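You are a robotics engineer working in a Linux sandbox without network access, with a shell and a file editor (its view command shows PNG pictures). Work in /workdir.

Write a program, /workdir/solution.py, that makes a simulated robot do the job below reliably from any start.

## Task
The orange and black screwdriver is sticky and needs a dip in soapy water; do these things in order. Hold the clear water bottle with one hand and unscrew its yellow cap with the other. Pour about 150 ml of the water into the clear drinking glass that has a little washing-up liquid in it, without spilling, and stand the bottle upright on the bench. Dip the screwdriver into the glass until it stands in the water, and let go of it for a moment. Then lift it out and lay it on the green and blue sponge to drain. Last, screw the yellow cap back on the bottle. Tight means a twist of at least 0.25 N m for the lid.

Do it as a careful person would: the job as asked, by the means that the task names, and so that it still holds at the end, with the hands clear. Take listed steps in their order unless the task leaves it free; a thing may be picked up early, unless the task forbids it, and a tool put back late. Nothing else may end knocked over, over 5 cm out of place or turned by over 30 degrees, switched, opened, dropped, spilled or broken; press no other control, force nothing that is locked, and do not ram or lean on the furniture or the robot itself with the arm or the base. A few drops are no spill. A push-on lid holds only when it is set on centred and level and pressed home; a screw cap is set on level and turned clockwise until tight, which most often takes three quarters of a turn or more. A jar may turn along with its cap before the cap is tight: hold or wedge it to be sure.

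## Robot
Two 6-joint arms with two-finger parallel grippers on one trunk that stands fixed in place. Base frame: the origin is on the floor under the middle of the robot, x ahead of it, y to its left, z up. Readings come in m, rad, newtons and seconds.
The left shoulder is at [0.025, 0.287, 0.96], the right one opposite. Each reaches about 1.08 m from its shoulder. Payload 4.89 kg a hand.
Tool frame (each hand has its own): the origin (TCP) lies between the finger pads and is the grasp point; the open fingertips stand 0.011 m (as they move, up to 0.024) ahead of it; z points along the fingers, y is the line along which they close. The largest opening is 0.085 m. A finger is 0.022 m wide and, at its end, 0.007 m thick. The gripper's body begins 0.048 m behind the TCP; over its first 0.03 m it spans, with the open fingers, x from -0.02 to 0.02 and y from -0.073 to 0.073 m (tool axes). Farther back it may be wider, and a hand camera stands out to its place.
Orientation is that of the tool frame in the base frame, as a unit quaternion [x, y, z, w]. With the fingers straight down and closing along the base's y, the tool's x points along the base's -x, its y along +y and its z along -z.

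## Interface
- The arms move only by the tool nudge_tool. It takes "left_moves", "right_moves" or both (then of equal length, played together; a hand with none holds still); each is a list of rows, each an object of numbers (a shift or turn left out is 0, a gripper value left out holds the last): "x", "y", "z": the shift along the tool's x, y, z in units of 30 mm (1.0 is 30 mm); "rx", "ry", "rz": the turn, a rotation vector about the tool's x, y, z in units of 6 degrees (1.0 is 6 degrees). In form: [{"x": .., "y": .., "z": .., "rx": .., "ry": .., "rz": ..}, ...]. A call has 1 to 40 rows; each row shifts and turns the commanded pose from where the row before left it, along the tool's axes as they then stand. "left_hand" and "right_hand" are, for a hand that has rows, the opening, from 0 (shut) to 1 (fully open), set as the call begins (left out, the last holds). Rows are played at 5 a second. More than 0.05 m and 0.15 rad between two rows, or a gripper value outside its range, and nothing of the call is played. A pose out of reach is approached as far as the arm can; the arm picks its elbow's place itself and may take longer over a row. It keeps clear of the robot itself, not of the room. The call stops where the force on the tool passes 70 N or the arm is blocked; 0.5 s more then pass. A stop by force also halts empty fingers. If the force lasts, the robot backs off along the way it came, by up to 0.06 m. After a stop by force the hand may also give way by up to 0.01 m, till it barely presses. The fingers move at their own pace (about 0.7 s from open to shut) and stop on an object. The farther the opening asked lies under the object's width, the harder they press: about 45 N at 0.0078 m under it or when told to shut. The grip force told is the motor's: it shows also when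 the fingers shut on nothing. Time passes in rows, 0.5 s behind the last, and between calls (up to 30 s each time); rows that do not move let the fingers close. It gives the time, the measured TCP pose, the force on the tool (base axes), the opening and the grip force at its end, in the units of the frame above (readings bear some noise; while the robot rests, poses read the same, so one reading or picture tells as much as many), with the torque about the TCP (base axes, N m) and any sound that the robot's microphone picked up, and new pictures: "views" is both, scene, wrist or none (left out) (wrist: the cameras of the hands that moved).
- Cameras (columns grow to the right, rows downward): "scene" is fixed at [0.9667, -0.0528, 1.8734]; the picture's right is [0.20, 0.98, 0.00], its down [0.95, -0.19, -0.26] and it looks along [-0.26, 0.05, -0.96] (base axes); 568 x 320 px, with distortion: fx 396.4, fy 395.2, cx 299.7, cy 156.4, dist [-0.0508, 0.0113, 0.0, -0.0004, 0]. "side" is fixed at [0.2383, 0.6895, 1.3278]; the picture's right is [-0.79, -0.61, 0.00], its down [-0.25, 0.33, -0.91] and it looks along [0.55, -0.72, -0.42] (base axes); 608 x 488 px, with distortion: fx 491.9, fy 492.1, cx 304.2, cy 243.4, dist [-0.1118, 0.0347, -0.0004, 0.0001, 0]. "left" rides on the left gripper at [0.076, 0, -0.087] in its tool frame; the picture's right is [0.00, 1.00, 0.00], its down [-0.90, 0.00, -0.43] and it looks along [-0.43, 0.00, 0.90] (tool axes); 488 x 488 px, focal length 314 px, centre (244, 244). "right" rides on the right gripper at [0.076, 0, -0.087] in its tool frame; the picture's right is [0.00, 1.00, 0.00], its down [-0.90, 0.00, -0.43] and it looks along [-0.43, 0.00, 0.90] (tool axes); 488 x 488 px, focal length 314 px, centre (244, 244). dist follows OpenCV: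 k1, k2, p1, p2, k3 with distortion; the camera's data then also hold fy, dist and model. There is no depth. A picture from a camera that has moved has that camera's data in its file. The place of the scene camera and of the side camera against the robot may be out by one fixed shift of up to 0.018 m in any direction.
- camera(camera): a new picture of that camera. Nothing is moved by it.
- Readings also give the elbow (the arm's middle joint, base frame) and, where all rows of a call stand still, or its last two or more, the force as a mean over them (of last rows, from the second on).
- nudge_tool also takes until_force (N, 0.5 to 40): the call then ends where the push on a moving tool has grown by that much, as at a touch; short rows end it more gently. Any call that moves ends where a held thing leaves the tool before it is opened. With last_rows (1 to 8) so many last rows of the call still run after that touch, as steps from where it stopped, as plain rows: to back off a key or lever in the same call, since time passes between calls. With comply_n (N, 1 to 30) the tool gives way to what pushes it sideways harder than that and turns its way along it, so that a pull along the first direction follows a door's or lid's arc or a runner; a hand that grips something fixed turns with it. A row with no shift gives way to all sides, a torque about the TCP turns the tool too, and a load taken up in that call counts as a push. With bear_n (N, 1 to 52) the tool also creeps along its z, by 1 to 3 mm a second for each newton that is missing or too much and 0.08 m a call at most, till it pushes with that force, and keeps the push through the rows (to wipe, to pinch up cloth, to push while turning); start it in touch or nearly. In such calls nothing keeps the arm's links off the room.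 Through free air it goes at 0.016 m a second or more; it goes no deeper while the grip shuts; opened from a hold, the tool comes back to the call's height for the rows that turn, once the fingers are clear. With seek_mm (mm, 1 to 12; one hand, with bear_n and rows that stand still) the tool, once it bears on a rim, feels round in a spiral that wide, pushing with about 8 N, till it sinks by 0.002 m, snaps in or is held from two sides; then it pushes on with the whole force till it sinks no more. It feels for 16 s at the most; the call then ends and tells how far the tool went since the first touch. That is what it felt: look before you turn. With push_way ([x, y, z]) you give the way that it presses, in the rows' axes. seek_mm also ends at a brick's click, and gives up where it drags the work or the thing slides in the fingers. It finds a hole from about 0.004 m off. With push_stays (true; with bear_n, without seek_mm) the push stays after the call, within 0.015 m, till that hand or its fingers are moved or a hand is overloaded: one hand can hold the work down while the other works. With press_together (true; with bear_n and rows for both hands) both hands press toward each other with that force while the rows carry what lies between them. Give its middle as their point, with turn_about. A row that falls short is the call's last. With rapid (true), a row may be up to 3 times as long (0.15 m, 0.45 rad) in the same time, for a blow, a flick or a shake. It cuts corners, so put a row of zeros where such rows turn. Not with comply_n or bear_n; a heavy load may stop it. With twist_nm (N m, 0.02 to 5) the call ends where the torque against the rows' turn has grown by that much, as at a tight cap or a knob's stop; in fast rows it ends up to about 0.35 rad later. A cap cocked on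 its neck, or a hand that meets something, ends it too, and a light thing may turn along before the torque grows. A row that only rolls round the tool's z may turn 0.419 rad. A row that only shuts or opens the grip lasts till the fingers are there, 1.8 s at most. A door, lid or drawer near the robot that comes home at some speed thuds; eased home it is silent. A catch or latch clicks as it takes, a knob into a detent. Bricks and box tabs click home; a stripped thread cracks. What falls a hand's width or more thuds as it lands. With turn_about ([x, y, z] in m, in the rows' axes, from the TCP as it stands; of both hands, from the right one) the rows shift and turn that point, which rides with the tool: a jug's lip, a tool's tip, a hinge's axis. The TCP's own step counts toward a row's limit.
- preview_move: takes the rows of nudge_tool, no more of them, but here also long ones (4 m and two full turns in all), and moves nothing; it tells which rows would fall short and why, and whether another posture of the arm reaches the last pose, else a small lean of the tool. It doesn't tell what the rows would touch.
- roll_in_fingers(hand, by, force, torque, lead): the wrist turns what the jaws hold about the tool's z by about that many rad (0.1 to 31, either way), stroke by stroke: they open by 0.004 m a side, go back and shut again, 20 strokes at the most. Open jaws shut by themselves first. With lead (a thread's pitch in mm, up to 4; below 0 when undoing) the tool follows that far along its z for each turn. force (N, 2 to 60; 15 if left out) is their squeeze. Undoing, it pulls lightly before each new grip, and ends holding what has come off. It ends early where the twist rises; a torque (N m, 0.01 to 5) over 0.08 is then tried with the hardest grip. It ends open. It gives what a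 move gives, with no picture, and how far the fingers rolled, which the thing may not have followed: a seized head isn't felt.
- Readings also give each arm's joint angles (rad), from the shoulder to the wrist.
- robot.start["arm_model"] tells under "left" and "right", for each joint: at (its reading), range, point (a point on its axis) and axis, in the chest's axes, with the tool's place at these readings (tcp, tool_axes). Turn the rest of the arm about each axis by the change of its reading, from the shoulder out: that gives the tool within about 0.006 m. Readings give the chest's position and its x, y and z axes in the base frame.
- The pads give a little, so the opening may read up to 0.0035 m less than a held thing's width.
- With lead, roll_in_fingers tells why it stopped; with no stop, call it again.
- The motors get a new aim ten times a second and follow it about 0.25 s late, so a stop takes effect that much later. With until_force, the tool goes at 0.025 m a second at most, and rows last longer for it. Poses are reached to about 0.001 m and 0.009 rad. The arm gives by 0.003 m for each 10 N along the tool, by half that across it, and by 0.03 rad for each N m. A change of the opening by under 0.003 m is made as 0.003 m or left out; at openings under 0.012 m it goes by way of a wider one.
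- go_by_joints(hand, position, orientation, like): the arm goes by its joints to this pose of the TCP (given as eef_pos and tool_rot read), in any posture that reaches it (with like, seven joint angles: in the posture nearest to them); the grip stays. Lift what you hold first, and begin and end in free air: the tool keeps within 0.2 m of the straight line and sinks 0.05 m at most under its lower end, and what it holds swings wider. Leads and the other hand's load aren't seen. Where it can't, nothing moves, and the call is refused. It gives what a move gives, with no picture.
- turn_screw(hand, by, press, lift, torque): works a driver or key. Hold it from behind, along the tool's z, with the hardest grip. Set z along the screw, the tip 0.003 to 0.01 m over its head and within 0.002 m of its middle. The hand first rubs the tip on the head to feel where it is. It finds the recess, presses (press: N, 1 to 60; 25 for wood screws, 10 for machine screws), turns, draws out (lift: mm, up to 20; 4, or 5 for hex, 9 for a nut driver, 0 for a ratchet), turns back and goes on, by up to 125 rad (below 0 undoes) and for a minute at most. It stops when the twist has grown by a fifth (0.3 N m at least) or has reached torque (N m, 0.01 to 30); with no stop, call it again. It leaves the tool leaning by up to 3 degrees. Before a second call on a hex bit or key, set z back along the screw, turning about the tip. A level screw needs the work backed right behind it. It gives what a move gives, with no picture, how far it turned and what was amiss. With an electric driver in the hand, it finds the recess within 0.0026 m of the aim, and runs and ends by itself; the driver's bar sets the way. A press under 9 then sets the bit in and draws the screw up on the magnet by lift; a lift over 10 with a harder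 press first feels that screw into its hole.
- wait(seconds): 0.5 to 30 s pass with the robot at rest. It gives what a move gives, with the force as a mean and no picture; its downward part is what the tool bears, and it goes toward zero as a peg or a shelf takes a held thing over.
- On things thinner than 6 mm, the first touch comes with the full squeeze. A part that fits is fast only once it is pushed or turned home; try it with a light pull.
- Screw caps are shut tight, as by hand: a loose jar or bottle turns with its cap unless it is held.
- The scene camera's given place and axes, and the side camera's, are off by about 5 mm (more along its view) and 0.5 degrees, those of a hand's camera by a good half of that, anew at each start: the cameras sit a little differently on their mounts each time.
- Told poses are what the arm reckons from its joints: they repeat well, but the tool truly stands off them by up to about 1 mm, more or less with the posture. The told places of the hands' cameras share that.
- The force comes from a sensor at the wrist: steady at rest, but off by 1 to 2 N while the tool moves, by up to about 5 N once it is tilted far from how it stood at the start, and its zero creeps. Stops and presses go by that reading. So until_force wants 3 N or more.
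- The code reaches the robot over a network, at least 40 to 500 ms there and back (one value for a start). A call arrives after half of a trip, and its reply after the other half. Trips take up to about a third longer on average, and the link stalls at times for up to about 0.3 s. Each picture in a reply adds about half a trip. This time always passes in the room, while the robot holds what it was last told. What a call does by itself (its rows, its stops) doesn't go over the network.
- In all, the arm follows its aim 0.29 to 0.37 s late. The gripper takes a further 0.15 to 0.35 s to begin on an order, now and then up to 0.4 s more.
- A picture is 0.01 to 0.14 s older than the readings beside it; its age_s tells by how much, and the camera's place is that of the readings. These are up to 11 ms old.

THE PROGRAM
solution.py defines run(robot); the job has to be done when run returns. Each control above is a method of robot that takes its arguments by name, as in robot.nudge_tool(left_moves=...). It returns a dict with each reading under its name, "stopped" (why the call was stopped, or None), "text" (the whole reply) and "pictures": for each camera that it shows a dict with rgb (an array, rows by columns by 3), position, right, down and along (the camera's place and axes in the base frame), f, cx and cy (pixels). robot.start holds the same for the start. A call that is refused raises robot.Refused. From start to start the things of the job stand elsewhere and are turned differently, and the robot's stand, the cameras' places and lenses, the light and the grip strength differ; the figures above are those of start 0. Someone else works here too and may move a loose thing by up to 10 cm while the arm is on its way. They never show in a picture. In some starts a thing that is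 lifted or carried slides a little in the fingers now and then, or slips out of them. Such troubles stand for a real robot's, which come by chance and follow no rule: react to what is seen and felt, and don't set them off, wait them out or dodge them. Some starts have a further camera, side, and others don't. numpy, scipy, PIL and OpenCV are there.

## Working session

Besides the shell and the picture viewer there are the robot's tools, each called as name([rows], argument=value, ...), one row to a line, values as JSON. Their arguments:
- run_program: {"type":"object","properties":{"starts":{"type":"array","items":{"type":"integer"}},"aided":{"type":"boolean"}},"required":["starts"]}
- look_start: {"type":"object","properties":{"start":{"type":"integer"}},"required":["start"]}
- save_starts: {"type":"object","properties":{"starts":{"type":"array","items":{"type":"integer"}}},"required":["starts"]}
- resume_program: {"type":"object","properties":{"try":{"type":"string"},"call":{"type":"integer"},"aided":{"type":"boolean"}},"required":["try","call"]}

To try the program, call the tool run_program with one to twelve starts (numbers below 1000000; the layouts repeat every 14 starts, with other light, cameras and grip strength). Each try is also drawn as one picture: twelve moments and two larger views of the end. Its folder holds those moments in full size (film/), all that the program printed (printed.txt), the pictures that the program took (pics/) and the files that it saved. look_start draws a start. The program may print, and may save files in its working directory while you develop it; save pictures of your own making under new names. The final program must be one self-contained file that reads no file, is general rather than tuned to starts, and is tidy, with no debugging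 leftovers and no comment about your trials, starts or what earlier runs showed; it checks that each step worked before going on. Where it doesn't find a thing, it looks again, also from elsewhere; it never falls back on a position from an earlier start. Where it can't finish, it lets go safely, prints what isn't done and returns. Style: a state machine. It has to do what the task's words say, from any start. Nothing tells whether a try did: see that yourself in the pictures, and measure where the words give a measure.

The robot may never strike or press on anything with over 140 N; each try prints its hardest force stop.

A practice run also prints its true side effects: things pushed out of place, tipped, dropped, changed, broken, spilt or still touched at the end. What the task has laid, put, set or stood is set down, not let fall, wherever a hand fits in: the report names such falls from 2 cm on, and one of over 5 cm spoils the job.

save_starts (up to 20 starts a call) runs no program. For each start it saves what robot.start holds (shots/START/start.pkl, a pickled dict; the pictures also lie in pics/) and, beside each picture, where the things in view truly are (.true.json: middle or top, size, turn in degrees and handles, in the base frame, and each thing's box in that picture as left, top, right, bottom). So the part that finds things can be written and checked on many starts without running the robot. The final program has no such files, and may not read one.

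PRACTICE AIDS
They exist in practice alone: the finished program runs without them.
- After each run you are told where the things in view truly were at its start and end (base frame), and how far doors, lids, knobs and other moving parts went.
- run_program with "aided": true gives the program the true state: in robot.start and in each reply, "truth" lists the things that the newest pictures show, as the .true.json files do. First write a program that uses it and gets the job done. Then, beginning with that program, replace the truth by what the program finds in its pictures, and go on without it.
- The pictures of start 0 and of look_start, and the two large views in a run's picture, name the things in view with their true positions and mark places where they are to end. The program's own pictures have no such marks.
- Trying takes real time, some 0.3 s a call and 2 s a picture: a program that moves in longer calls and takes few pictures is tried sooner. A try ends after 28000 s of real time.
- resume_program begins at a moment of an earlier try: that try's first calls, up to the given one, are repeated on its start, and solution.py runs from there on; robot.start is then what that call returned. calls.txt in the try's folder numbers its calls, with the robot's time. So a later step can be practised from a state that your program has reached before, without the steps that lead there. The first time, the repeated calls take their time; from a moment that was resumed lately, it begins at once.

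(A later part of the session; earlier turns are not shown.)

run_program(starts=[162,163,164,165,166,167,168,169,170,171,172,173], aided=true)

```text
start 162: the program ran to its end; ended at 559 s after 222 calls; force stops 0; side effects: none; picture: runs/028_start162/film.png
truly, at the start (base frame, m): water bottle middle [0.717, 0.088, 0.856], turned 33.0 degrees; drinking glass middle [0.797, -0.182, 0.805], turned -22.0 degrees; repair bench top top [0.96, -0.02, 0.75], turned 0.0 degrees; cross screwdriver middle [0.753, -0.076, 0.765], turned 168.0 degrees; sponge middle [0.801, 0.425, 0.766]; lid middle [0.717, 0.088, 0.96], turned 33.0 degrees; tape stop key middle [0.909, 0.394, 0.794], slid to -0.0 (shut 0.0, open 0.004); tape rewind key middle [0.907, 0.428, 0.794], slid to -0.0 (shut 0.0, open 0.004); tape play key middle [0.905, 0.462, 0.794], slid to -0.0 (shut 0.0, open 0.004); cassette middle [0.88, 0.28, 0.754], turned -94.0 degrees; tape volume knob middle [0.942, 0.391, 0.796], turned to 0.0 degrees (shut 0.0, open 270.0); tape record key middle [0.903, 0.495, 0.794], slid to -0.0 (shut 0.0, open 0.004)
truly, at the end (base frame, m): water bottle middle [0.64, -0.322, 0.856], turned 15.0 degrees; drinking glass middle [0.797, -0.182, 0.805], turned -22.0 degrees; repair bench top top [0.96, -0.02, 0.75], turned 0.0 degrees; cross screwdriver middle [0.783, 0.4, 0.793], turned -124.0 degrees; sponge middle [0.801, 0.425, 0.766]; lid middle [0.64, -0.322, 0.96], turned -147.0 degrees
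truly, parts that move: tape stop key slides from 0 (shut) to 4 (open) mm: -0 at the start, -0 to -0 on the way, -0 at the end; tape rewind key slides from 0 (shut) to 4 (open) mm: -0 at the start, -0 to -0 on the way, -0 at the end; tape play key slides from 0 (shut) to 4 (open) mm: -0 at the start, -0 to -0 on the way, -0 at the end; tape volume knob turns from 0 (shut) to 270 (open) degrees: 0 at the start, 0 to 0 on the way, 0 at the end; tape record key slides from 0 (shut) to 4 (open) mm: -0 at the start, -0 to -0 on the way, -0 at the end; pedal footswitch slides from 0 (shut) to 3 (open) mm: -0 at the start, -0 to -0 on the way, -0 at the end; pedal power switch slides from 0 (shut) to 12 (open) mm: 0 at the start, 0 to 0 on the way, 0 at the end; tape recorder lid turns from 0 (shut) to 100 (open) degrees: -0 at the start, -0 to -0 on the way, -0 at the end
SURVEY
HOLD_BOTTLE
STEADY_BOTTLE
UNSCREW
PUT_CAP_DOWN
POUR
STAND_BOTTLE
TAKE_DRIVER
DIP
TAKE_DRIVER
  setback: the driver is not where the plan had it
TAKE_DRIVER
DRAIN
HOLD_BOTTLE
STEADY_BOTTLE
TAKE_CAP
SCREW_ON
CLEAR_HANDS
Done, with about 150 ml poured.

start 163: the program ran to its end; ended at 598 s after 229 calls; force stops 0; side effects: none; picture: runs/028_start163/film.png
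truly, at the start (base frame, m): water bottle middle [0.779, 0.077, 0.856], turned -174.0 degrees; drinking glass middle [0.79, -0.205, 0.805], turned -164.0 degrees; repair bench top top [0.96, -0.07, 0.75], turned 0.0 degrees; cross screwdriver middle [0.68, -0.339, 0.765], turned -9.0 degrees; sponge middle [0.79, 0.298, 0.766]; lid middle [0.779, 0.077, 0.96], turned -174.0 degrees
truly, at the end (base frame, m): water bottle middle [0.635, -0.16, 0.856], turned -165.0 degrees; drinking glass middle [0.79, -0.205, 0.805], turned -164.0 degrees; repair bench top top [0.96, -0.07, 0.75], turned 0.0 degrees; cross screwdriver middle [0.791, 0.267, 0.794], turned -83.0 degrees; sponge middle [0.79, 0.298, 0.766]; lid middle [0.635, -0.16, 0.96], turned 21.0 degrees
truly, parts that move: tape rewind key slides from 0 (shut) to 4 (open) mm: -0 at the start, -0 to -0 on the way, -0 at the end; tape play key slides from 0 (shut) to 4 (open) mm: -0 at the start, -0 to -0 on the way, -0 at the end; tape stop key slides from 0 (shut) to 4 (open) mm: -0 at the start, -0 to -0 on the way, -0 at the end; tape volume knob turns from 0 (shut) to 270 (open) degrees: 0 at the start, 0 to 0 on the way, 0 at the end; pedal footswitch slides from 0 (shut) to 3 (open) mm: -0 at the start, -0 to -0 on the way, -0 at the end; dock copy key slides from 0 (shut) to 3 (open) mm: -0 at the start, -0 to -0 on the way, -0 at the end; tape record key slides from 0 (shut) to 4 (open) mm: -0 at the start, -0 to -0 on the way, -0 at the end; tape recorder lid turns from 0 (shut) to 100 (open) degrees: -0 at the start, -0 to -0 on the way, -0 at the end
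SURVEY
HOLD_BOTTLE
STEADY_BOTTLE
UNSCREW
PUT_CAP_DOWN
POUR
STAND_BOTTLE
TAKE_DRIVER
DIP
TAKE_DRIVER
DRAIN
HOLD_BOTTLE
STEADY_BOTTLE
TAKE_CAP
SCREW_ON
CLEAR_HANDS
Done, with about 150 ml poured.

start 164: the program ran to its end; ended at 484 s after 225 calls; force stops 0; side effects: none; picture: runs/028_start164/film.png
truly, at the start (base frame, m): water bottle middle [0.631, 0.225, 0.856], turned -68.0 degrees; drinking glass middle [0.69, -0.219, 0.805], turned -48.0 degrees; repair bench top top [0.96, -0.02, 0.75], turned 0.0 degrees; cross screwdriver middle [0.778, -0.372, 0.765], turned -33.0 degrees; sponge middle [0.727, 0.061, 0.766]; lid middle [0.631, 0.225, 0.96], turned -68.0 degrees
truly, at the end (base frame, m): water bottle middle [0.641, -0.121, 0.856], turned -115.0 degrees; drinking glass middle [0.69, -0.219, 0.805], turned -48.0 degrees; repair bench top top [0.96, -0.02, 0.75], turned 0.0 degrees; cross screwdriver middle [0.714, 0.034, 0.796], turned -117.0 degrees; sponge middle [0.727, 0.061, 0.766]; lid middle [0.641, -0.121, 0.96], turned 51.0 degrees
truly, parts that move: tape stop key slides from 0 (shut) to 4 (open) mm: -0 at the start, -0 to -0 on the way, -0 at the end; tape rewind key slides from 0 (shut) to 4 (open) mm: -0 at the start, -0 to -0 on the way, -0 at the end; tape volume knob turns from 0 (shut) to 270 (open) degrees: 0 at the start, 0 to 0 on the way, 0 at the end; tape play key slides from 0 (shut) to 4 (open) mm: -0 at the start, -0 to -0 on the way, -0 at the end; pedal power switch slides from 0 (shut) to 12 (open) mm: 0 at the start, 0 to 0 on the way, 0 at the end; pedal footswitch slides from 0 (shut) to 3 (open) mm: -0 at the start, -0 to -0 on the way, -0 at the end
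SURVEY
HOLD_BOTTLE
STEADY_BOTTLE
UNSCREW
PUT_CAP_DOWN
POUR
STAND_BOTTLE
TAKE_DRIVER
DIP
TAKE_DRIVER
DRAIN
HOLD_BOTTLE
STEADY_BOTTLE
TAKE_CAP
SCREW_ON
CLEAR_HANDS
Done, with about 146 ml poured.

start 165: the program ran to its end; ended at 451 s after 214 calls; force stops 0; side effects: none; picture: runs/028_start165/film.png
truly, at the start (base frame, m): water bottle middle [0.714, 0.102, 0.856], turned -109.0 degrees; drinking glass middle [0.851, -0.066, 0.805], turned -5.0 degrees; repair bench top top [1.01, -0.02, 0.75], turned 0.0 degrees; cross screwdriver middle [0.857, -0.336, 0.765], turned -139.0 degrees; sponge middle [0.701, 0.351, 0.766]; lid middle [0.714, 0.102, 0.96], turned -110.0 degrees
truly, at the end (base frame, m): water bottle middle [0.687, 0.119, 0.856], turned -91.0 degrees; drinking glass middle [0.851, -0.066, 0.805], turned -5.0 degrees; repair bench top top [1.01, -0.02, 0.75], turned 0.0 degrees; cross screwdriver middle [0.731, 0.367, 0.794], turned 12.0 degrees; sponge middle [0.701, 0.351, 0.766]; lid middle [0.687, 0.119, 0.96], turned 43.0 degrees
truly, parts that move: pedal footswitch slides from 0 (shut) to 3 (open) mm: -0 at the start, -0 to -0 on the way, -0 at the end; echo mix knob turns from 0 (shut) to 270 (open) degrees: 0 at the start, 0 to 0 on the way, 0 at the end; echo time knob turns from 0 (shut) to 270 (open) degrees: 0 at the start, 0 to 0 on the way, 0 at the end; tape rewind key slides from 0 (shut) to 4 (open) mm: -0 at the start, -0 to -0 on the way, -0 at the end; tape play key slides from 0 (shut) to 4 (open) mm: -0 at the start, -0 to -0 on the way, -0 at the end; tape stop key slides from 0 (shut) to 4 (open) mm: -0 at the start, -0 to -0 on the way, -0 at the end; tape record key slides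 from 0 (shut) to 4 (open) mm: -0 at the start, -0 to -0 on the way, -0 at the end; tape volume knob turns from 0 (shut) to 270 (open) degrees: 0 at the start, 0 to 0 on the way, 0 at the end
SURVEY
HOLD_BOTTLE
STEADY_BOTTLE
UNSCREW
PUT_CAP_DOWN
POUR
STAND_BOTTLE
TAKE_DRIVER
DIP
TAKE_DRIVER
  setback: the left hand fell short (out of reach)
DRAIN
HOLD_BOTTLE
STEADY_BOTTLE
TAKE_CAP
SCREW_ON
CLEAR_HANDS
Done, with about 149 ml poured.

start 166: the program ran to its end; ended at 540 s after 217 calls; force stops 0; side effects: none; picture: runs/028_start166/film.png
truly, at the start (base frame, m): water bottle middle [0.68, 0.235, 0.856], turned 38.0 degrees; drinking glass middle [0.783, 0.078, 0.805], turned -62.0 degrees; repair bench top top [1.01, -0.02, 0.75], turned 0.0 degrees; cross screwdriver middle [0.722, -0.472, 0.765], turned -56.0 degrees; sponge middle [0.732, 0.393, 0.766]; lid middle [0.68, 0.235, 0.96], turned 38.0 degrees
truly, at the end (base frame, m): water bottle middle [0.768, -0.119, 0.856], turned -5.0 degrees; drinking glass middle [0.783, 0.078, 0.805], turned -62.0 degrees; repair bench top top [1.01, -0.02, 0.75], turned 0.0 degrees; cross screwdriver middle [0.741, 0.426, 0.794], turned 59.0 degrees; sponge middle [0.732, 0.393, 0.766]
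truly, parts that move: tape stop key slides from 0 (shut) to 4 (open) mm: -0 at the start, -0 to -0 on the way, -0 at the end; tape rewind key slides from 0 (shut) to 4 (open) mm: -0 at the start, -0 to -0 on the way, -0 at the end; tape play key slides from 0 (shut) to 4 (open) mm: -0 at the start, -0 to -0 on the way, -0 at the end; tape volume knob turns from 0 (shut) to 270 (open) degrees: 0 at the start, 0 to 0 on the way, 0 at the end; pedal footswitch slides from 0 (shut) to 3 (open) mm: -0 at the start, -0 to -0 on the way, -0 at the end; echo mix knob turns from 0 (shut) to 270 (open) degrees: 0 at the start, 0 to 0 on the way, 0 at the end; echo time knob turns from 0 (shut) to 270 (open) degrees: 0 at the start, 0 to 0 on the way, 0 at the end; tape record key slides from 0 (shut) to 4 (open) mm: -0 at the start, -0 to -0 on the way, -0 at the end
SURVEY
HOLD_BOTTLE
STEADY_BOTTLE
UNSCREW
PUT_CAP_DOWN
POUR
STAND_BOTTLE
TAKE_DRIVER
DIP
TAKE_DRIVER
DRAIN
HOLD_BOTTLE
STEADY_BOTTLE
TAKE_CAP
SCREW_ON
CLEAR_HANDS
Done, with about 150 ml poured.

start 167: the program ran to its end; ended at 519 s after 223 calls; force stops 0; side effects: none; picture: runs/028_start167/film.png
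truly, at the start (base frame, m): water bottle middle [0.622, 0.032, 0.856], turned -122.0 degrees; drinking glass middle [0.691, -0.252, 0.805], turned 20.0 degrees; repair bench top top [0.96, -0.07, 0.75], turned 0.0 degrees; cross screwdriver middle [0.722, -0.431, 0.765], turned 106.0 degrees; sponge middle [0.636, 0.387, 0.766]; lid middle [0.622, 0.032, 0.96], turned -122.0 degrees
truly, at the end (base frame, m): water bottle middle [0.634, -0.119, 0.856], turned -115.0 degrees; drinking glass middle [0.688, -0.251, 0.805], turned 20.0 degrees; repair bench top top [0.96, -0.07, 0.75], turned 0.0 degrees; cross screwdriver middle [0.642, 0.42, 0.796], turned 84.0 degrees; sponge middle [0.636, 0.387, 0.766]; lid middle [0.634, -0.119, 0.96], turned 23.0 degrees
truly, parts that move: tape rewind key slides from 0 (shut) to 4 (open) mm: -0 at the start, -0 to -0 on the way, -0 at the end; tape play key slides from 0 (shut) to 4 (open) mm: -0 at the start, -0 to -0 on the way, -0 at the end; pedal power switch slides from 0 (shut) to 12 (open) mm: 0 at the start, 0 to 0 on the way, 0 at the end; echo time knob turns from 0 (shut) to 270 (open) degrees: 0 at the start, 0 to 0 on the way, 0 at the end; echo mix knob turns from 0 (shut) to 270 (open) degrees: 0 at the start, 0 to 0 on the way, 0 at the end; pedal footswitch slides from 0 (shut) to 3 (open) mm: -0 at the start, -0 to -0 on the way, -0 at the end; tape stop key slides from 0 (shut) to 4 (open) mm: -0 at the start, -0 to -0 on the way, -0 at the end; tape record key slides from 0 (shut) to 4 (open) mm: -0 at the start, -0 to -0 on the way, -0 at the end
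SURVEY
HOLD_BOTTLE
STEADY_BOTTLE
UNSCREW
PUT_CAP_DOWN
  setback: the cap slipped out of the fingers
SEARCH
POUR
STAND_BOTTLE
TAKE_DRIVER
DIP
TAKE_DRIVER
DRAIN
HOLD_BOTTLE
STEADY_BOTTLE
TAKE_CAP
SCREW_ON
CLEAR_HANDS
Done, with about 150 ml poured.

start 168: the program ran to its end; ended at 581 s after 253 calls; force stops 0; side effects: none; picture: runs/028_start168/film.png
truly, at the start (base frame, m): water bottle middle [0.816, 0.039, 0.856], turned 134.0 degrees; drinking glass middle [0.871, -0.215, 0.805], turned -4.0 degrees; repair bench top top [1.01, -0.07, 0.75], turned 0.0 degrees; cross screwdriver middle [0.737, -0.384, 0.765], turned 3.0 degrees; sponge middle [0.849, 0.367, 0.766]; lid middle [0.816, 0.039, 0.96], turned 134.0 degrees
truly, at the end (base frame, m): water bottle middle [0.686, -0.201, 0.856], turned 106.0 degrees; drinking glass middle [0.871, -0.215, 0.805], turned -4.0 degrees; repair bench top top [1.01, -0.07, 0.75], turned 0.0 degrees; cross screwdriver middle [0.836, 0.39, 0.795], turned 120.0 degrees; sponge middle [0.849, 0.367, 0.766]; lid middle [0.686, -0.201, 0.96], turned -6.0 degrees
truly, parts that move: tape stop key slides from 0 (shut) to 4 (open) mm: -0 at the start, -0 to -0 on the way, -0 at the end; pedal footswitch slides from 0 (shut) to 3 (open) mm: -0 at the start, -0 to -0 on the way, -0 at the end; pedal power switch slides from 0 (shut) to 12 (open) mm: 0 at the start, 0 to 0 on the way, 0 at the end; dock copy key slides from 0 (shut) to 3 (open) mm: -0 at the start, -0 to -0 on the way, -0 at the end; tape volume knob turns from 0 (shut) to 270 (open) degrees: 0 at the start, 0 to 0 on the way, 0 at the end; tape rewind key slides from 0 (shut) to 4 (open) mm: -0 at the start, -0 to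 -0 on the way, -0 at the end; tape play key slides from 0 (shut) to 4 (open) mm: -0 at the start, -0 to -0 on the way, -0 at the end; tape record key slides from 0 (shut) to 4 (open) mm: -0 at the start, -0 to -0 on the way, -0 at the end
SURVEY
HOLD_BOTTLE
STEADY_BOTTLE
UNSCREW
PUT_CAP_DOWN
POUR
STAND_BOTTLE
TAKE_DRIVER
DIP
TAKE_DRIVER
DRAIN
  setback: the driver slipped out of the fingers
SEARCH
TAKE_DRIVER
DRAIN
HOLD_BOTTLE
STEADY_BOTTLE
TAKE_CAP
SCREW_ON
CLEAR_HANDS
Done, with about 152 ml poured.

start 169: the program ran to its end; ended at 617 s after 241 calls; force stops 0; side effects: none; picture: runs/028_start169/film.png
truly, at the start (base frame, m): water bottle middle [0.719, 0.374, 0.856], turned -88.0 degrees; drinking glass middle [0.722, 0.049, 0.805], turned 94.0 degrees; repair bench top top [0.96, 0.03, 0.75], turned 0.0 degrees; cross screwdriver middle [0.733, -0.352, 0.765], turned -94.0 degrees; sponge middle [0.614, 0.402, 0.766]; lid middle [0.719, 0.374, 0.96], turned -88.0 degrees
truly, at the end (base frame, m): water bottle middle [0.64, 0.2, 0.856], turned -117.0 degrees; drinking glass middle [0.722, 0.049, 0.805], turned 94.0 degrees; repair bench top top [0.96, 0.03, 0.75], turned 0.0 degrees; cross screwdriver middle [0.627, 0.43, 0.793], turned 75.0 degrees; sponge middle [0.614, 0.402, 0.766]; lid middle [0.64, 0.2, 0.96], turned 19.0 degrees
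truly, parts that move: tape stop key slides from 0 (shut) to 4 (open) mm: -0 at the start, -0 to -0 on the way, -0 at the end; tape rewind key slides from 0 (shut) to 4 (open) mm: -0 at the start, -0 to -0 on the way, -0 at the end; tape volume knob turns from 0 (shut) to 270 (open) degrees: 0 at the start, 0 to 0 on the way, 0 at the end; tape play key slides from 0 (shut) to 4 (open) mm: -0 at the start, -0 to -0 on the way, -0 at the end; tape record key slides from 0 (shut) to 4 (open) mm: -0 at the start, -0 to -0 on the way, -0 at the end; dock copy key slides from 0 (shut) to 3 (open) mm: -0 at the start, -0 to -0 on the way, -0 at the end; echo time knob turns from 0 (shut) to 270 (open) degrees: 0 at the start, 0 to 0 on the way, 0 at the end; echo mix knob turns from 0 (shut) to 270 (open) degrees: 0 at the start, 0 to 0 on the way, 0 at the end
SURVEY
HOLD_BOTTLE
STEADY_BOTTLE
UNSCREW
PUT_CAP_DOWN
POUR
STAND_BOTTLE
TAKE_DRIVER
  setback: the driver is not where the plan had it
TAKE_DRIVER
DIP
TAKE_DRIVER
DRAIN
HOLD_BOTTLE
STEADY_BOTTLE
TAKE_CAP
SCREW_ON
CLEAR_HANDS
Done, with about 152 ml poured.

start 170: the program ran to its end; ended at 533 s after 227 calls; force stops 0; side effects: none; picture: runs/028_start170/film.png
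truly, at the start (base frame, m): water bottle middle [0.765, 0.049, 0.856], turned -13.0 degrees; drinking glass middle [0.661, -0.035, 0.805], turned 100.0 degrees; repair bench top top [0.96, -0.02, 0.75], turned 0.0 degrees; cross screwdriver middle [0.779, -0.346, 0.765], turned -5.0 degrees; sponge middle [0.675, 0.251, 0.766]; lid middle [0.765, 0.049, 0.96], turned -13.0 degrees
truly, at the end (base frame, m): water bottle middle [0.75, 0.054, 0.856], turned -33.0 degrees; drinking glass middle [0.661, -0.035, 0.805], turned 100.0 degrees; repair bench top top [0.96, -0.02, 0.75], turned 0.0 degrees; cross screwdriver middle [0.7, 0.277, 0.795], turned 36.0 degrees; sponge middle [0.675, 0.25, 0.766]
truly, parts that move: tape stop key slides from 0 (shut) to 4 (open) mm: -0 at the start, -0 to -0 on the way, -0 at the end; echo time knob turns from 0 (shut) to 270 (open) degrees: 0 at the start, 0 to 0 on the way, 0 at the end; tape rewind key slides from 0 (shut) to 4 (open) mm: -0 at the start, -0 to -0 on the way, -0 at the end; tape volume knob turns from 0 (shut) to 270 (open) degrees: 0 at the start, 0 to 0 on the way, 0 at the end; tape play key slides from 0 (shut) to 4 (open) mm: -0 at the start, -0 to -0 on the way, -0 at the end
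SURVEY
HOLD_BOTTLE
STEADY_BOTTLE
UNSCREW
PUT_CAP_DOWN
POUR
STAND_BOTTLE
TAKE_DRIVER
DIP
TAKE_DRIVER
DRAIN
HOLD_BOTTLE
STEADY_BOTTLE
TAKE_CAP
SCREW_ON
CLEAR_HANDS
Done, with about 147 ml poured.

start 171: the program ran to its end; ended at 559 s after 218 calls; force stops 0; side effects: none; picture: runs/028_start171/film.png
truly, at the start (base frame, m): water bottle middle [0.673, 0.114, 0.856], turned 173.0 degrees; drinking glass middle [0.795, 0.015, 0.805], turned 122.0 degrees; repair bench top top [0.96, -0.07, 0.75], turned 0.0 degrees; cross screwdriver middle [0.67, -0.482, 0.765], turned 61.0 degrees; sponge middle [0.778, 0.366, 0.766]; lid middle [0.673, 0.114, 0.96], turned 173.0 degrees
truly, at the end (base frame, m): water bottle middle [0.64, -0.361, 0.856], turned 143.0 degrees; drinking glass middle [0.795, 0.015, 0.805], turned 122.0 degrees; repair bench top top [0.96, -0.07, 0.75], turned 0.0 degrees; cross screwdriver middle [0.751, 0.384, 0.796], turned 153.0 degrees; sponge middle [0.778, 0.366, 0.766]; lid middle [0.64, -0.361, 0.96], turned -41.0 degrees
truly, parts that move: tape rewind key slides from 0 (shut) to 4 (open) mm: -0 at the start, -0 to -0 on the way, -0 at the end; tape play key slides from 0 (shut) to 4 (open) mm: -0 at the start, -0 to -0 on the way, -0 at the end; tape stop key slides from 0 (shut) to 4 (open) mm: -0 at the start, -0 to -0 on the way, -0 at the end; tape volume knob turns from 0 (shut) to 270 (open) degrees: 0 at the start, 0 to 0 on the way, 0 at the end; pedal power switch slides from 0 (shut) to 12 (open) mm: 0 at the start, 0 to 0 on the way, 0 at the end; pedal footswitch slides from 0 (shut) to 3 (open) mm: -0 at the start, -0 to -0 on the way, -0 at the end; echo mix knob turns from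 0 (shut) to 270 (open) degrees: 0 at the start, 0 to 0 on the way, 0 at the end; echo time knob turns from 0 (shut) to 270 (open) degrees: 0 at the start, 0 to 0 on the way, 0 at the end
SURVEY
HOLD_BOTTLE
STEADY_BOTTLE
UNSCREW
PUT_CAP_DOWN
POUR
STAND_BOTTLE
TAKE_DRIVER
DIP
TAKE_DRIVER
DRAIN
HOLD_BOTTLE
STEADY_BOTTLE
TAKE_CAP
SCREW_ON
CLEAR_HANDS
Done, with about 149 ml poured.

start 172: the program ran to its end; ended at 535 s after 210 calls; force stops 0; side effects: none; picture: runs/028_start172/film.png
truly, at the start (base frame, m): water bottle middle [0.613, -0.12, 0.856], turned -134.0 degrees; drinking glass middle [0.801, -0.139, 0.805], turned 172.0 degrees; repair bench top top [0.96, -0.07, 0.75], turned 0.0 degrees; cross screwdriver middle [0.847, -0.401, 0.765], turned -92.0 degrees; sponge middle [0.755, 0.381, 0.766]; lid middle [0.613, -0.12, 0.96], turned -134.0 degrees
truly, at the end (base frame, m): water bottle middle [0.8, -0.012, 0.856], turned -85.0 degrees; drinking glass middle [0.801, -0.139, 0.805], turned 172.0 degrees; repair bench top top [0.96, -0.07, 0.75], turned 0.0 degrees; cross screwdriver middle [0.735, 0.407, 0.796], turned 126.0 degrees; sponge middle [0.755, 0.381, 0.766]
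truly, parts that move: tape rewind key slides from 0 (shut) to 4 (open) mm: -0 at the start, -0 to -0 on the way, -0 at the end; tape play key slides from 0 (shut) to 4 (open) mm: -0 at the start, -0 to -0 on the way, -0 at the end; tape stop key slides from 0 (shut) to 4 (open) mm: -0 at the start, -0 to -0 on the way, -0 at the end; pedal footswitch slides from 0 (shut) to 3 (open) mm: -0 at the start, -0 to -0 on the way, -0 at the end; echo time knob turns from 0 (shut) to 270 (open) degrees: 0 at the start, 0 to 0 on the way, 0 at the end; dock copy key slides from 0 (shut) to 3 (open) mm: -0 at the start, -0 to -0 on the way, -0 at the end; lead test key slides from 0 (shut) to 3 (open) mm: -0 at the start, -0 to -0 on the way, -0 at the end; tape record key slides from 0 (shut) to 4 (open) mm: -0 at the start, -0 to -0 on the way, -0 at the end
SURVEY
HOLD_BOTTLE
STEADY_BOTTLE
UNSCREW
PUT_CAP_DOWN
POUR
STAND_BOTTLE
TAKE_DRIVER
DIP
TAKE_DRIVER
DRAIN
HOLD_BOTTLE
STEADY_BOTTLE
TAKE_CAP
SCREW_ON
CLEAR_HANDS
Done, with about 150 ml poured.

start 173: the program ran to its end; ended at 598 s after 248 calls; force stops 0; side effects: none; picture: runs/028_start173/film.png
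truly, at the start (base frame, m): water bottle middle [0.824, 0.109, 0.856], turned 145.0 degrees; drinking glass middle [0.881, -0.206, 0.805], turned 40.0 degrees; repair bench top top [1.01, -0.07, 0.75], turned 0.0 degrees; cross screwdriver middle [0.782, -0.572, 0.765], turned 157.0 degrees; sponge middle [0.772, 0.256, 0.766]; lid middle [0.824, 0.109, 0.96], turned 145.0 degrees
truly, at the end (base frame, m): water bottle middle [0.686, -0.119, 0.856], turned 115.0 degrees; drinking glass middle [0.881, -0.206, 0.805], turned 40.0 degrees; repair bench top top [1.01, -0.07, 0.75], turned 0.0 degrees; cross screwdriver middle [0.777, 0.229, 0.788], turned -82.0 degrees; sponge middle [0.772, 0.256, 0.766]; lid middle [0.686, -0.119, 0.96], turned -45.0 degrees
truly, parts that move: tape stop key slides from 0 (shut) to 4 (open) mm: -0 at the start, -0 to -0 on the way, -0 at the end; tape rewind key slides from 0 (shut) to 4 (open) mm: -0 at the start, -0 to -0 on the way, -0 at the end; tape volume knob turns from 0 (shut) to 270 (open) degrees: 0 at the start, 0 to 0 on the way, 0 at the end; pedal footswitch slides from 0 (shut) to 3 (open) mm: -0 at the start, -0 to -0 on the way, -0 at the end; pedal power switch slides from 0 (shut) to 12 (open) mm: 0 at the start, 0 to 0 on the way, 0 at the end; echo mix knob turns from 0 (shut) to 270 (open) degrees: 0 at the start, 0 to 0 on the way, 0 at the end; echo time knob turns from 0 (shut) to 270 (open) degrees: 0 at the start, 0 to 0 on the way, 0 at the end; tape record key slides from 0 (shut) to 4 (open) mm: -0 at the start, -0 to -0 on the way, -0 at the end
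SURVEY
HOLD_BOTTLE
STEADY_BOTTLE
UNSCREW
PUT_CAP_DOWN
POUR
STAND_BOTTLE
TAKE_DRIVER
  setback: the driver slipped out of the fingers
SEARCH
TAKE_DRIVER
DIP
TAKE_DRIVER
DRAIN
HOLD_BOTTLE
STEADY_BOTTLE
TAKE_CAP
SCREW_ON
CLEAR_HANDS
Done, with about 147 ml poured.
```

```bash
cd /workdir && ls && ls runs | tail -30 && wc -l src/*.py && cat build.py
```

```text
__pycache__
build.py
corpus.py
dv.py
e1.py
e2.py
e3.py
ed.py
fk.sh
kin.py
lg.py
lib0.py
mont.py
pics
runs
shots
slides.py
sm.py
sol.py
solution.py
src
src_bak_0400
src_bak_0600
src_bak_0745
src_bak_0940
st.py
start0
t.py
t1.py
t2.py
t_b.py
t_b2.py
t_b3.py
t_bias.py
t_cal.py
t_cap.py
t_cap2.py
t_cap3.py
t_cap4.py
t_col.py
t_d.py
t_drop.py
t_fake.py
t_fuzz.py
t_fz2.py
t_gl.py
t_hb.py
t_hb2.py
t_hb3.py
t_hb4.py
t_hb5.py
t_hb6.py
t_loc.py
t_ortho.py
t_p.py
t_ring.py
t_survey.py
t_w.py
v
x_cap.py
025_start146
025_start147
025_start148
025_start149
025_start150
026_start140
027_start149
027_start151
027_start152
027_start153
027_start154
027_start155
027_start156
027_start157
027_start158
027_start159
027_start160
027_start161
028_start162
028_start163
028_start164
028_start165
028_start166
028_start167
028_start168
028_start169
028_start170
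028_start171
028_start172
028_start173
   373 src/1_core.py
   477 src/2_sight.py
   291 src/3_bench.py
   799 src/4_job.py
   110 src/dev.py
    33 src/probe.py
  2083 total
"""build.py [final | dev [stop=STATE] [resume=runs/.../stateN.pkl]]"""
import glob,sys,zlib,base64
src=''.join(open(f).read() for f in sorted(glob.glob('/workdir/src/[0-9]_*.py')))
open('/workdir/sol.py','w').write(src)
mode=sys.argv[1] if len(sys.argv)>1 else None
if mode=='final': open('/workdir/solution.py','w').write(src)
elif mode:
    dev=open(f'/workdir/src/{mode}.py').read()
    for a in sys.argv[2:]:
        k,v=a.split('=')
        if k=='stop': dev+=f'STOP_AT = {v!r}\n'
        if k=='resume': dev+=f'import zlib,base64\nRESUME = zlib.decompress(base64.b64decode({base64.b64encode(zlib.compress(open(v,"rb").read()))!r}))\n'
    open('/workdir/solution.py','w').write(src+'\n\n'+dev)
```

```bash
cd /workdir && cat runs/028_start165/printed.txt | head -80; echo ------; cat runs/028_start162/printed.txt | head -80
```

```text
SURVEY
HOLD_BOTTLE
STEADY_BOTTLE
UNSCREW
PUT_CAP_DOWN
POUR
STAND_BOTTLE
TAKE_DRIVER
DIP
TAKE_DRIVER
  setback: the left hand fell short (out of reach)
DRAIN
HOLD_BOTTLE
STEADY_BOTTLE
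TAKE_CAP
SCREW_ON
CLEAR_HANDS
Done, with about 149 ml poured.
------
SURVEY
HOLD_BOTTLE
STEADY_BOTTLE
UNSCREW
PUT_CAP_DOWN
POUR
STAND_BOTTLE
TAKE_DRIVER
DIP
TAKE_DRIVER
  setback: the driver is not where the plan had it
TAKE_DRIVER
DRAIN
HOLD_BOTTLE
STEADY_BOTTLE
TAKE_CAP
SCREW_ON
CLEAR_HANDS
Done, with about 150 ml poured.
```

```bash
cd /workdir && ls runs/028_start165 && grep -n -i -B25 -A25 "setback" runs/028_start165/log.txt | cut -c1-220 | head -120
```

```text
calls.txt
film
film.png
log.txt
pics
printed.txt
solution.py
state121.pkl
state13.pkl
state133.pkl
state142.pkl
state156.pkl
state167.pkl
state177.pkl
state185.pkl
state194.pkl
state207.pkl
state214.pkl
state22.pkl
state30.pkl
state39.pkl
views.pkl
225-   #153 t=306.9 nudge_tool right {'right_moves': 9} [ 0.7883 -0.1014  0.9265] F [ 2.8 -1.1  2.2] w 0.0853 
226-   #154 t=309.5 wait right {'seconds': 2.0} [ 0.7884 -0.1014  0.9263] F [ 2.7 -1.   2.2] w 0.0853 
227-   view 50 left
228-   view 51 right
229-   locate q [0.92, 0.9]
230-   spot driver [ 0.8562 -0.0072  0.9478] moved [  5.5  21.9 -11.3] err [-0.5  3.7  1.4] tilt 63
231- after DIP #156 cpu 12 {'glass': [0.851, -0.067], 'sponge': [0.699, 0.351], 'cap': [0.847, -0.52], 'bottle': [0.687, 0.119], 'driver': [0.856, -0.007]}
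232-TAKE_DRIVER
233-   #157 t=313.6 nudge_tool left {'left_moves': 14} [0.6198 0.4401 1.1708] F [-0.4 -0.9 -1.1] w 0.0853 
234-   #158 t=318.0 nudge_tool right {'right_moves': 17} [ 0.52   -0.4412  1.1683] F [ 0.1  0.3 -0.5] w 0.0853 
235-   view 52 scene
236-   #160 t=319.2 nudge_tool left {'left_moves': 1, 'left_hand': 1.0} [0.6202 0.4399 1.1709] F [-0.6 -0.6 -1.4] w 0.0853 
237-   #161 t=325.2 nudge_tool left {'left_moves': 26} [ 0.7475 -0.0349  0.9655] F [-1.  -0.8 -1.2] w 0.0853 
238-   view 53 left
239-   locate q [0.91]
240-   spot driver [ 0.8677 -0.0052  0.9447] moved [11.5  2.  -3.1] err [-2.3  3.7  0.6] tilt 63
241-   #163 t=328.9 nudge_tool left {'left_moves': 6, 'until_force': 7} [ 0.8091 -0.0276  0.9372] F [-0.3 -0.9 -0.7] w 0.0853 
242-   view 54 left
243-   locate q [0.9]
244-   spot driver [ 0.8643 -0.0054  0.946 ] moved [-3.4 -0.2  1.2] err [-3.8  3.6  1.5] tilt 63
245-   #165 t=331.9 nudge_tool left {'left_moves': 4, 'until_force': 7} [ 0.8458 -0.0273  0.9081] F [-0.4 -1.2 -1.4] w 0.0853 
246-   #166 t=333.7 nudge_tool left {'left_moves': 1, 'left_hand': 0.0} [ 0.8461 -0.0274  0.9086] F [ 0.  -1.4  1.1] w 0.0316 
247-   #167 t=336.9 nudge_tool left {'left_moves': 14} [0.8606 0.0227 1.0071] F [-0.7 -1.  -2.4] w 0.0316 
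248-      TEXT ['left hand out of reach, approached as far as the arm can: row 12 (row 12: joint 3 at its end (1 is at the shoulder); short by 0.012 m and 0.0 rad)']
249- after TAKE_DRIVER #167 cpu 12 {'glass': [0.851, -0.067], 'sponge': [0.699, 0.351], 'cap': [0.847, -0.52], 'bottle': [0.687, 0.119]}
250:  setback: the left hand fell short (out of reach)
251-DRAIN
252-   #168 t=344.6 nudge_tool left {'left_moves': 35} [0.6599 0.4143 0.9198] F [ 0.6 -1.4 -1.9] w 0.0316 
253-   view 55 left OFF held driver [-2. -4.  3.] tilt 57 vs 87
254-   inspect driver True moved [-0.7 -0.1  3.8] deg 1.7 before err [-2.2 -4.   2.6] tilt 57 after err [-3.  -4.2  3.4] tilt 57
255-   view 56 left OFF held driver [-3. -4.  3.] tilt 57 vs 85
256-   locate q [0.95]
257-   spot sponge [0.7009 0.3509 0.75  ] moved [ 1.8 -0.1  0. ] err [-0.1 -0.1  0. ] tilt None
258-   #171 t=347.6 nudge_tool left {'left_moves': 9} [0.6764 0.3463 0.8416] F [ 0.4 -0.6 -1.6] w 0.0316 
259-   #172 t=348.9 nudge_tool left {'left_moves': 3, 'until_force': 4.0} [0.6757 0.3459 0.8275] F [ 0.4 -1.2 -1.6] w 0.0316 
260-   #173 t=351.9 nudge_tool left {'left_moves': 23, 'until_force': 3.0} [0.6753 0.3465 0.8089] F [-0.3 -1.1 -0.4] w 0.0316 stopped in row 12 (left hand): the force on the tool changed by as much as was asked; the comm
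261-   #174 t=353.2 nudge_tool left {'left_moves': 1, 'left_hand': 0.6470588235294117} [0.6754 0.3464 0.8081] F [-0.3 -0.9 -1. ] w 0.0557 
262-   #175 t=355.9 nudge_tool left {'left_moves': 9} [0.6437 0.3398 0.8813] F [ 0.3 -0.5 -0.7] w 0.0557 
263-   view 57 left OFF driver [ -1. -10.   1.] tilt 79 vs 87
264-   locate q [0.97]
265-   spot driver [0.6275 0.3481 0.7992] moved [-2.7 10.9  0. ] err [-2.6 -4.4  0.7] tilt 79
266-   #177 t=359.1 nudge_tool left {'left_moves': 11} [0.6204 0.4403 1.1701] F [-0.4 -0.6 -1.3] w 0.0557 
267- after DRAIN #177 cpu 13 {'glass': [0.851, -0.067], 'sponge': [0.701, 0.351], 'cap': [0.847, -0.52], 'bottle': [0.687, 0.119], 'driver': [0.628, 0.348]}
268-HOLD_BOTTLE
269-   view 58 scene
270-   #179 t=360.8 nudge_tool left {'left_moves': 1, 'left_hand': 1.0} [0.6203 0.4402 1.17  ] F [-0.7 -0.6 -1.3] w 0.0853 
271-   #180 t=363.8 nudge_tool left {'left_moves': 11} [0.5757 0.1838 0.9946] F [-1.9  3.9  0.7] w 0.0853 
272-   view 59 left
273-   locate q [0.89]
274-   spot bottle [0.687  0.1194 0.75  ] moved [-0.2  0.   0. ] err [-1.  -0.6  0.5] tilt 0
275-   #182 t=368.2 nudge_tool left {'left_moves': 8, 'until_force': 7} [0.6394 0.1466 0.9451] F [-2.4  3.5  0.5] w 0.0853 
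```

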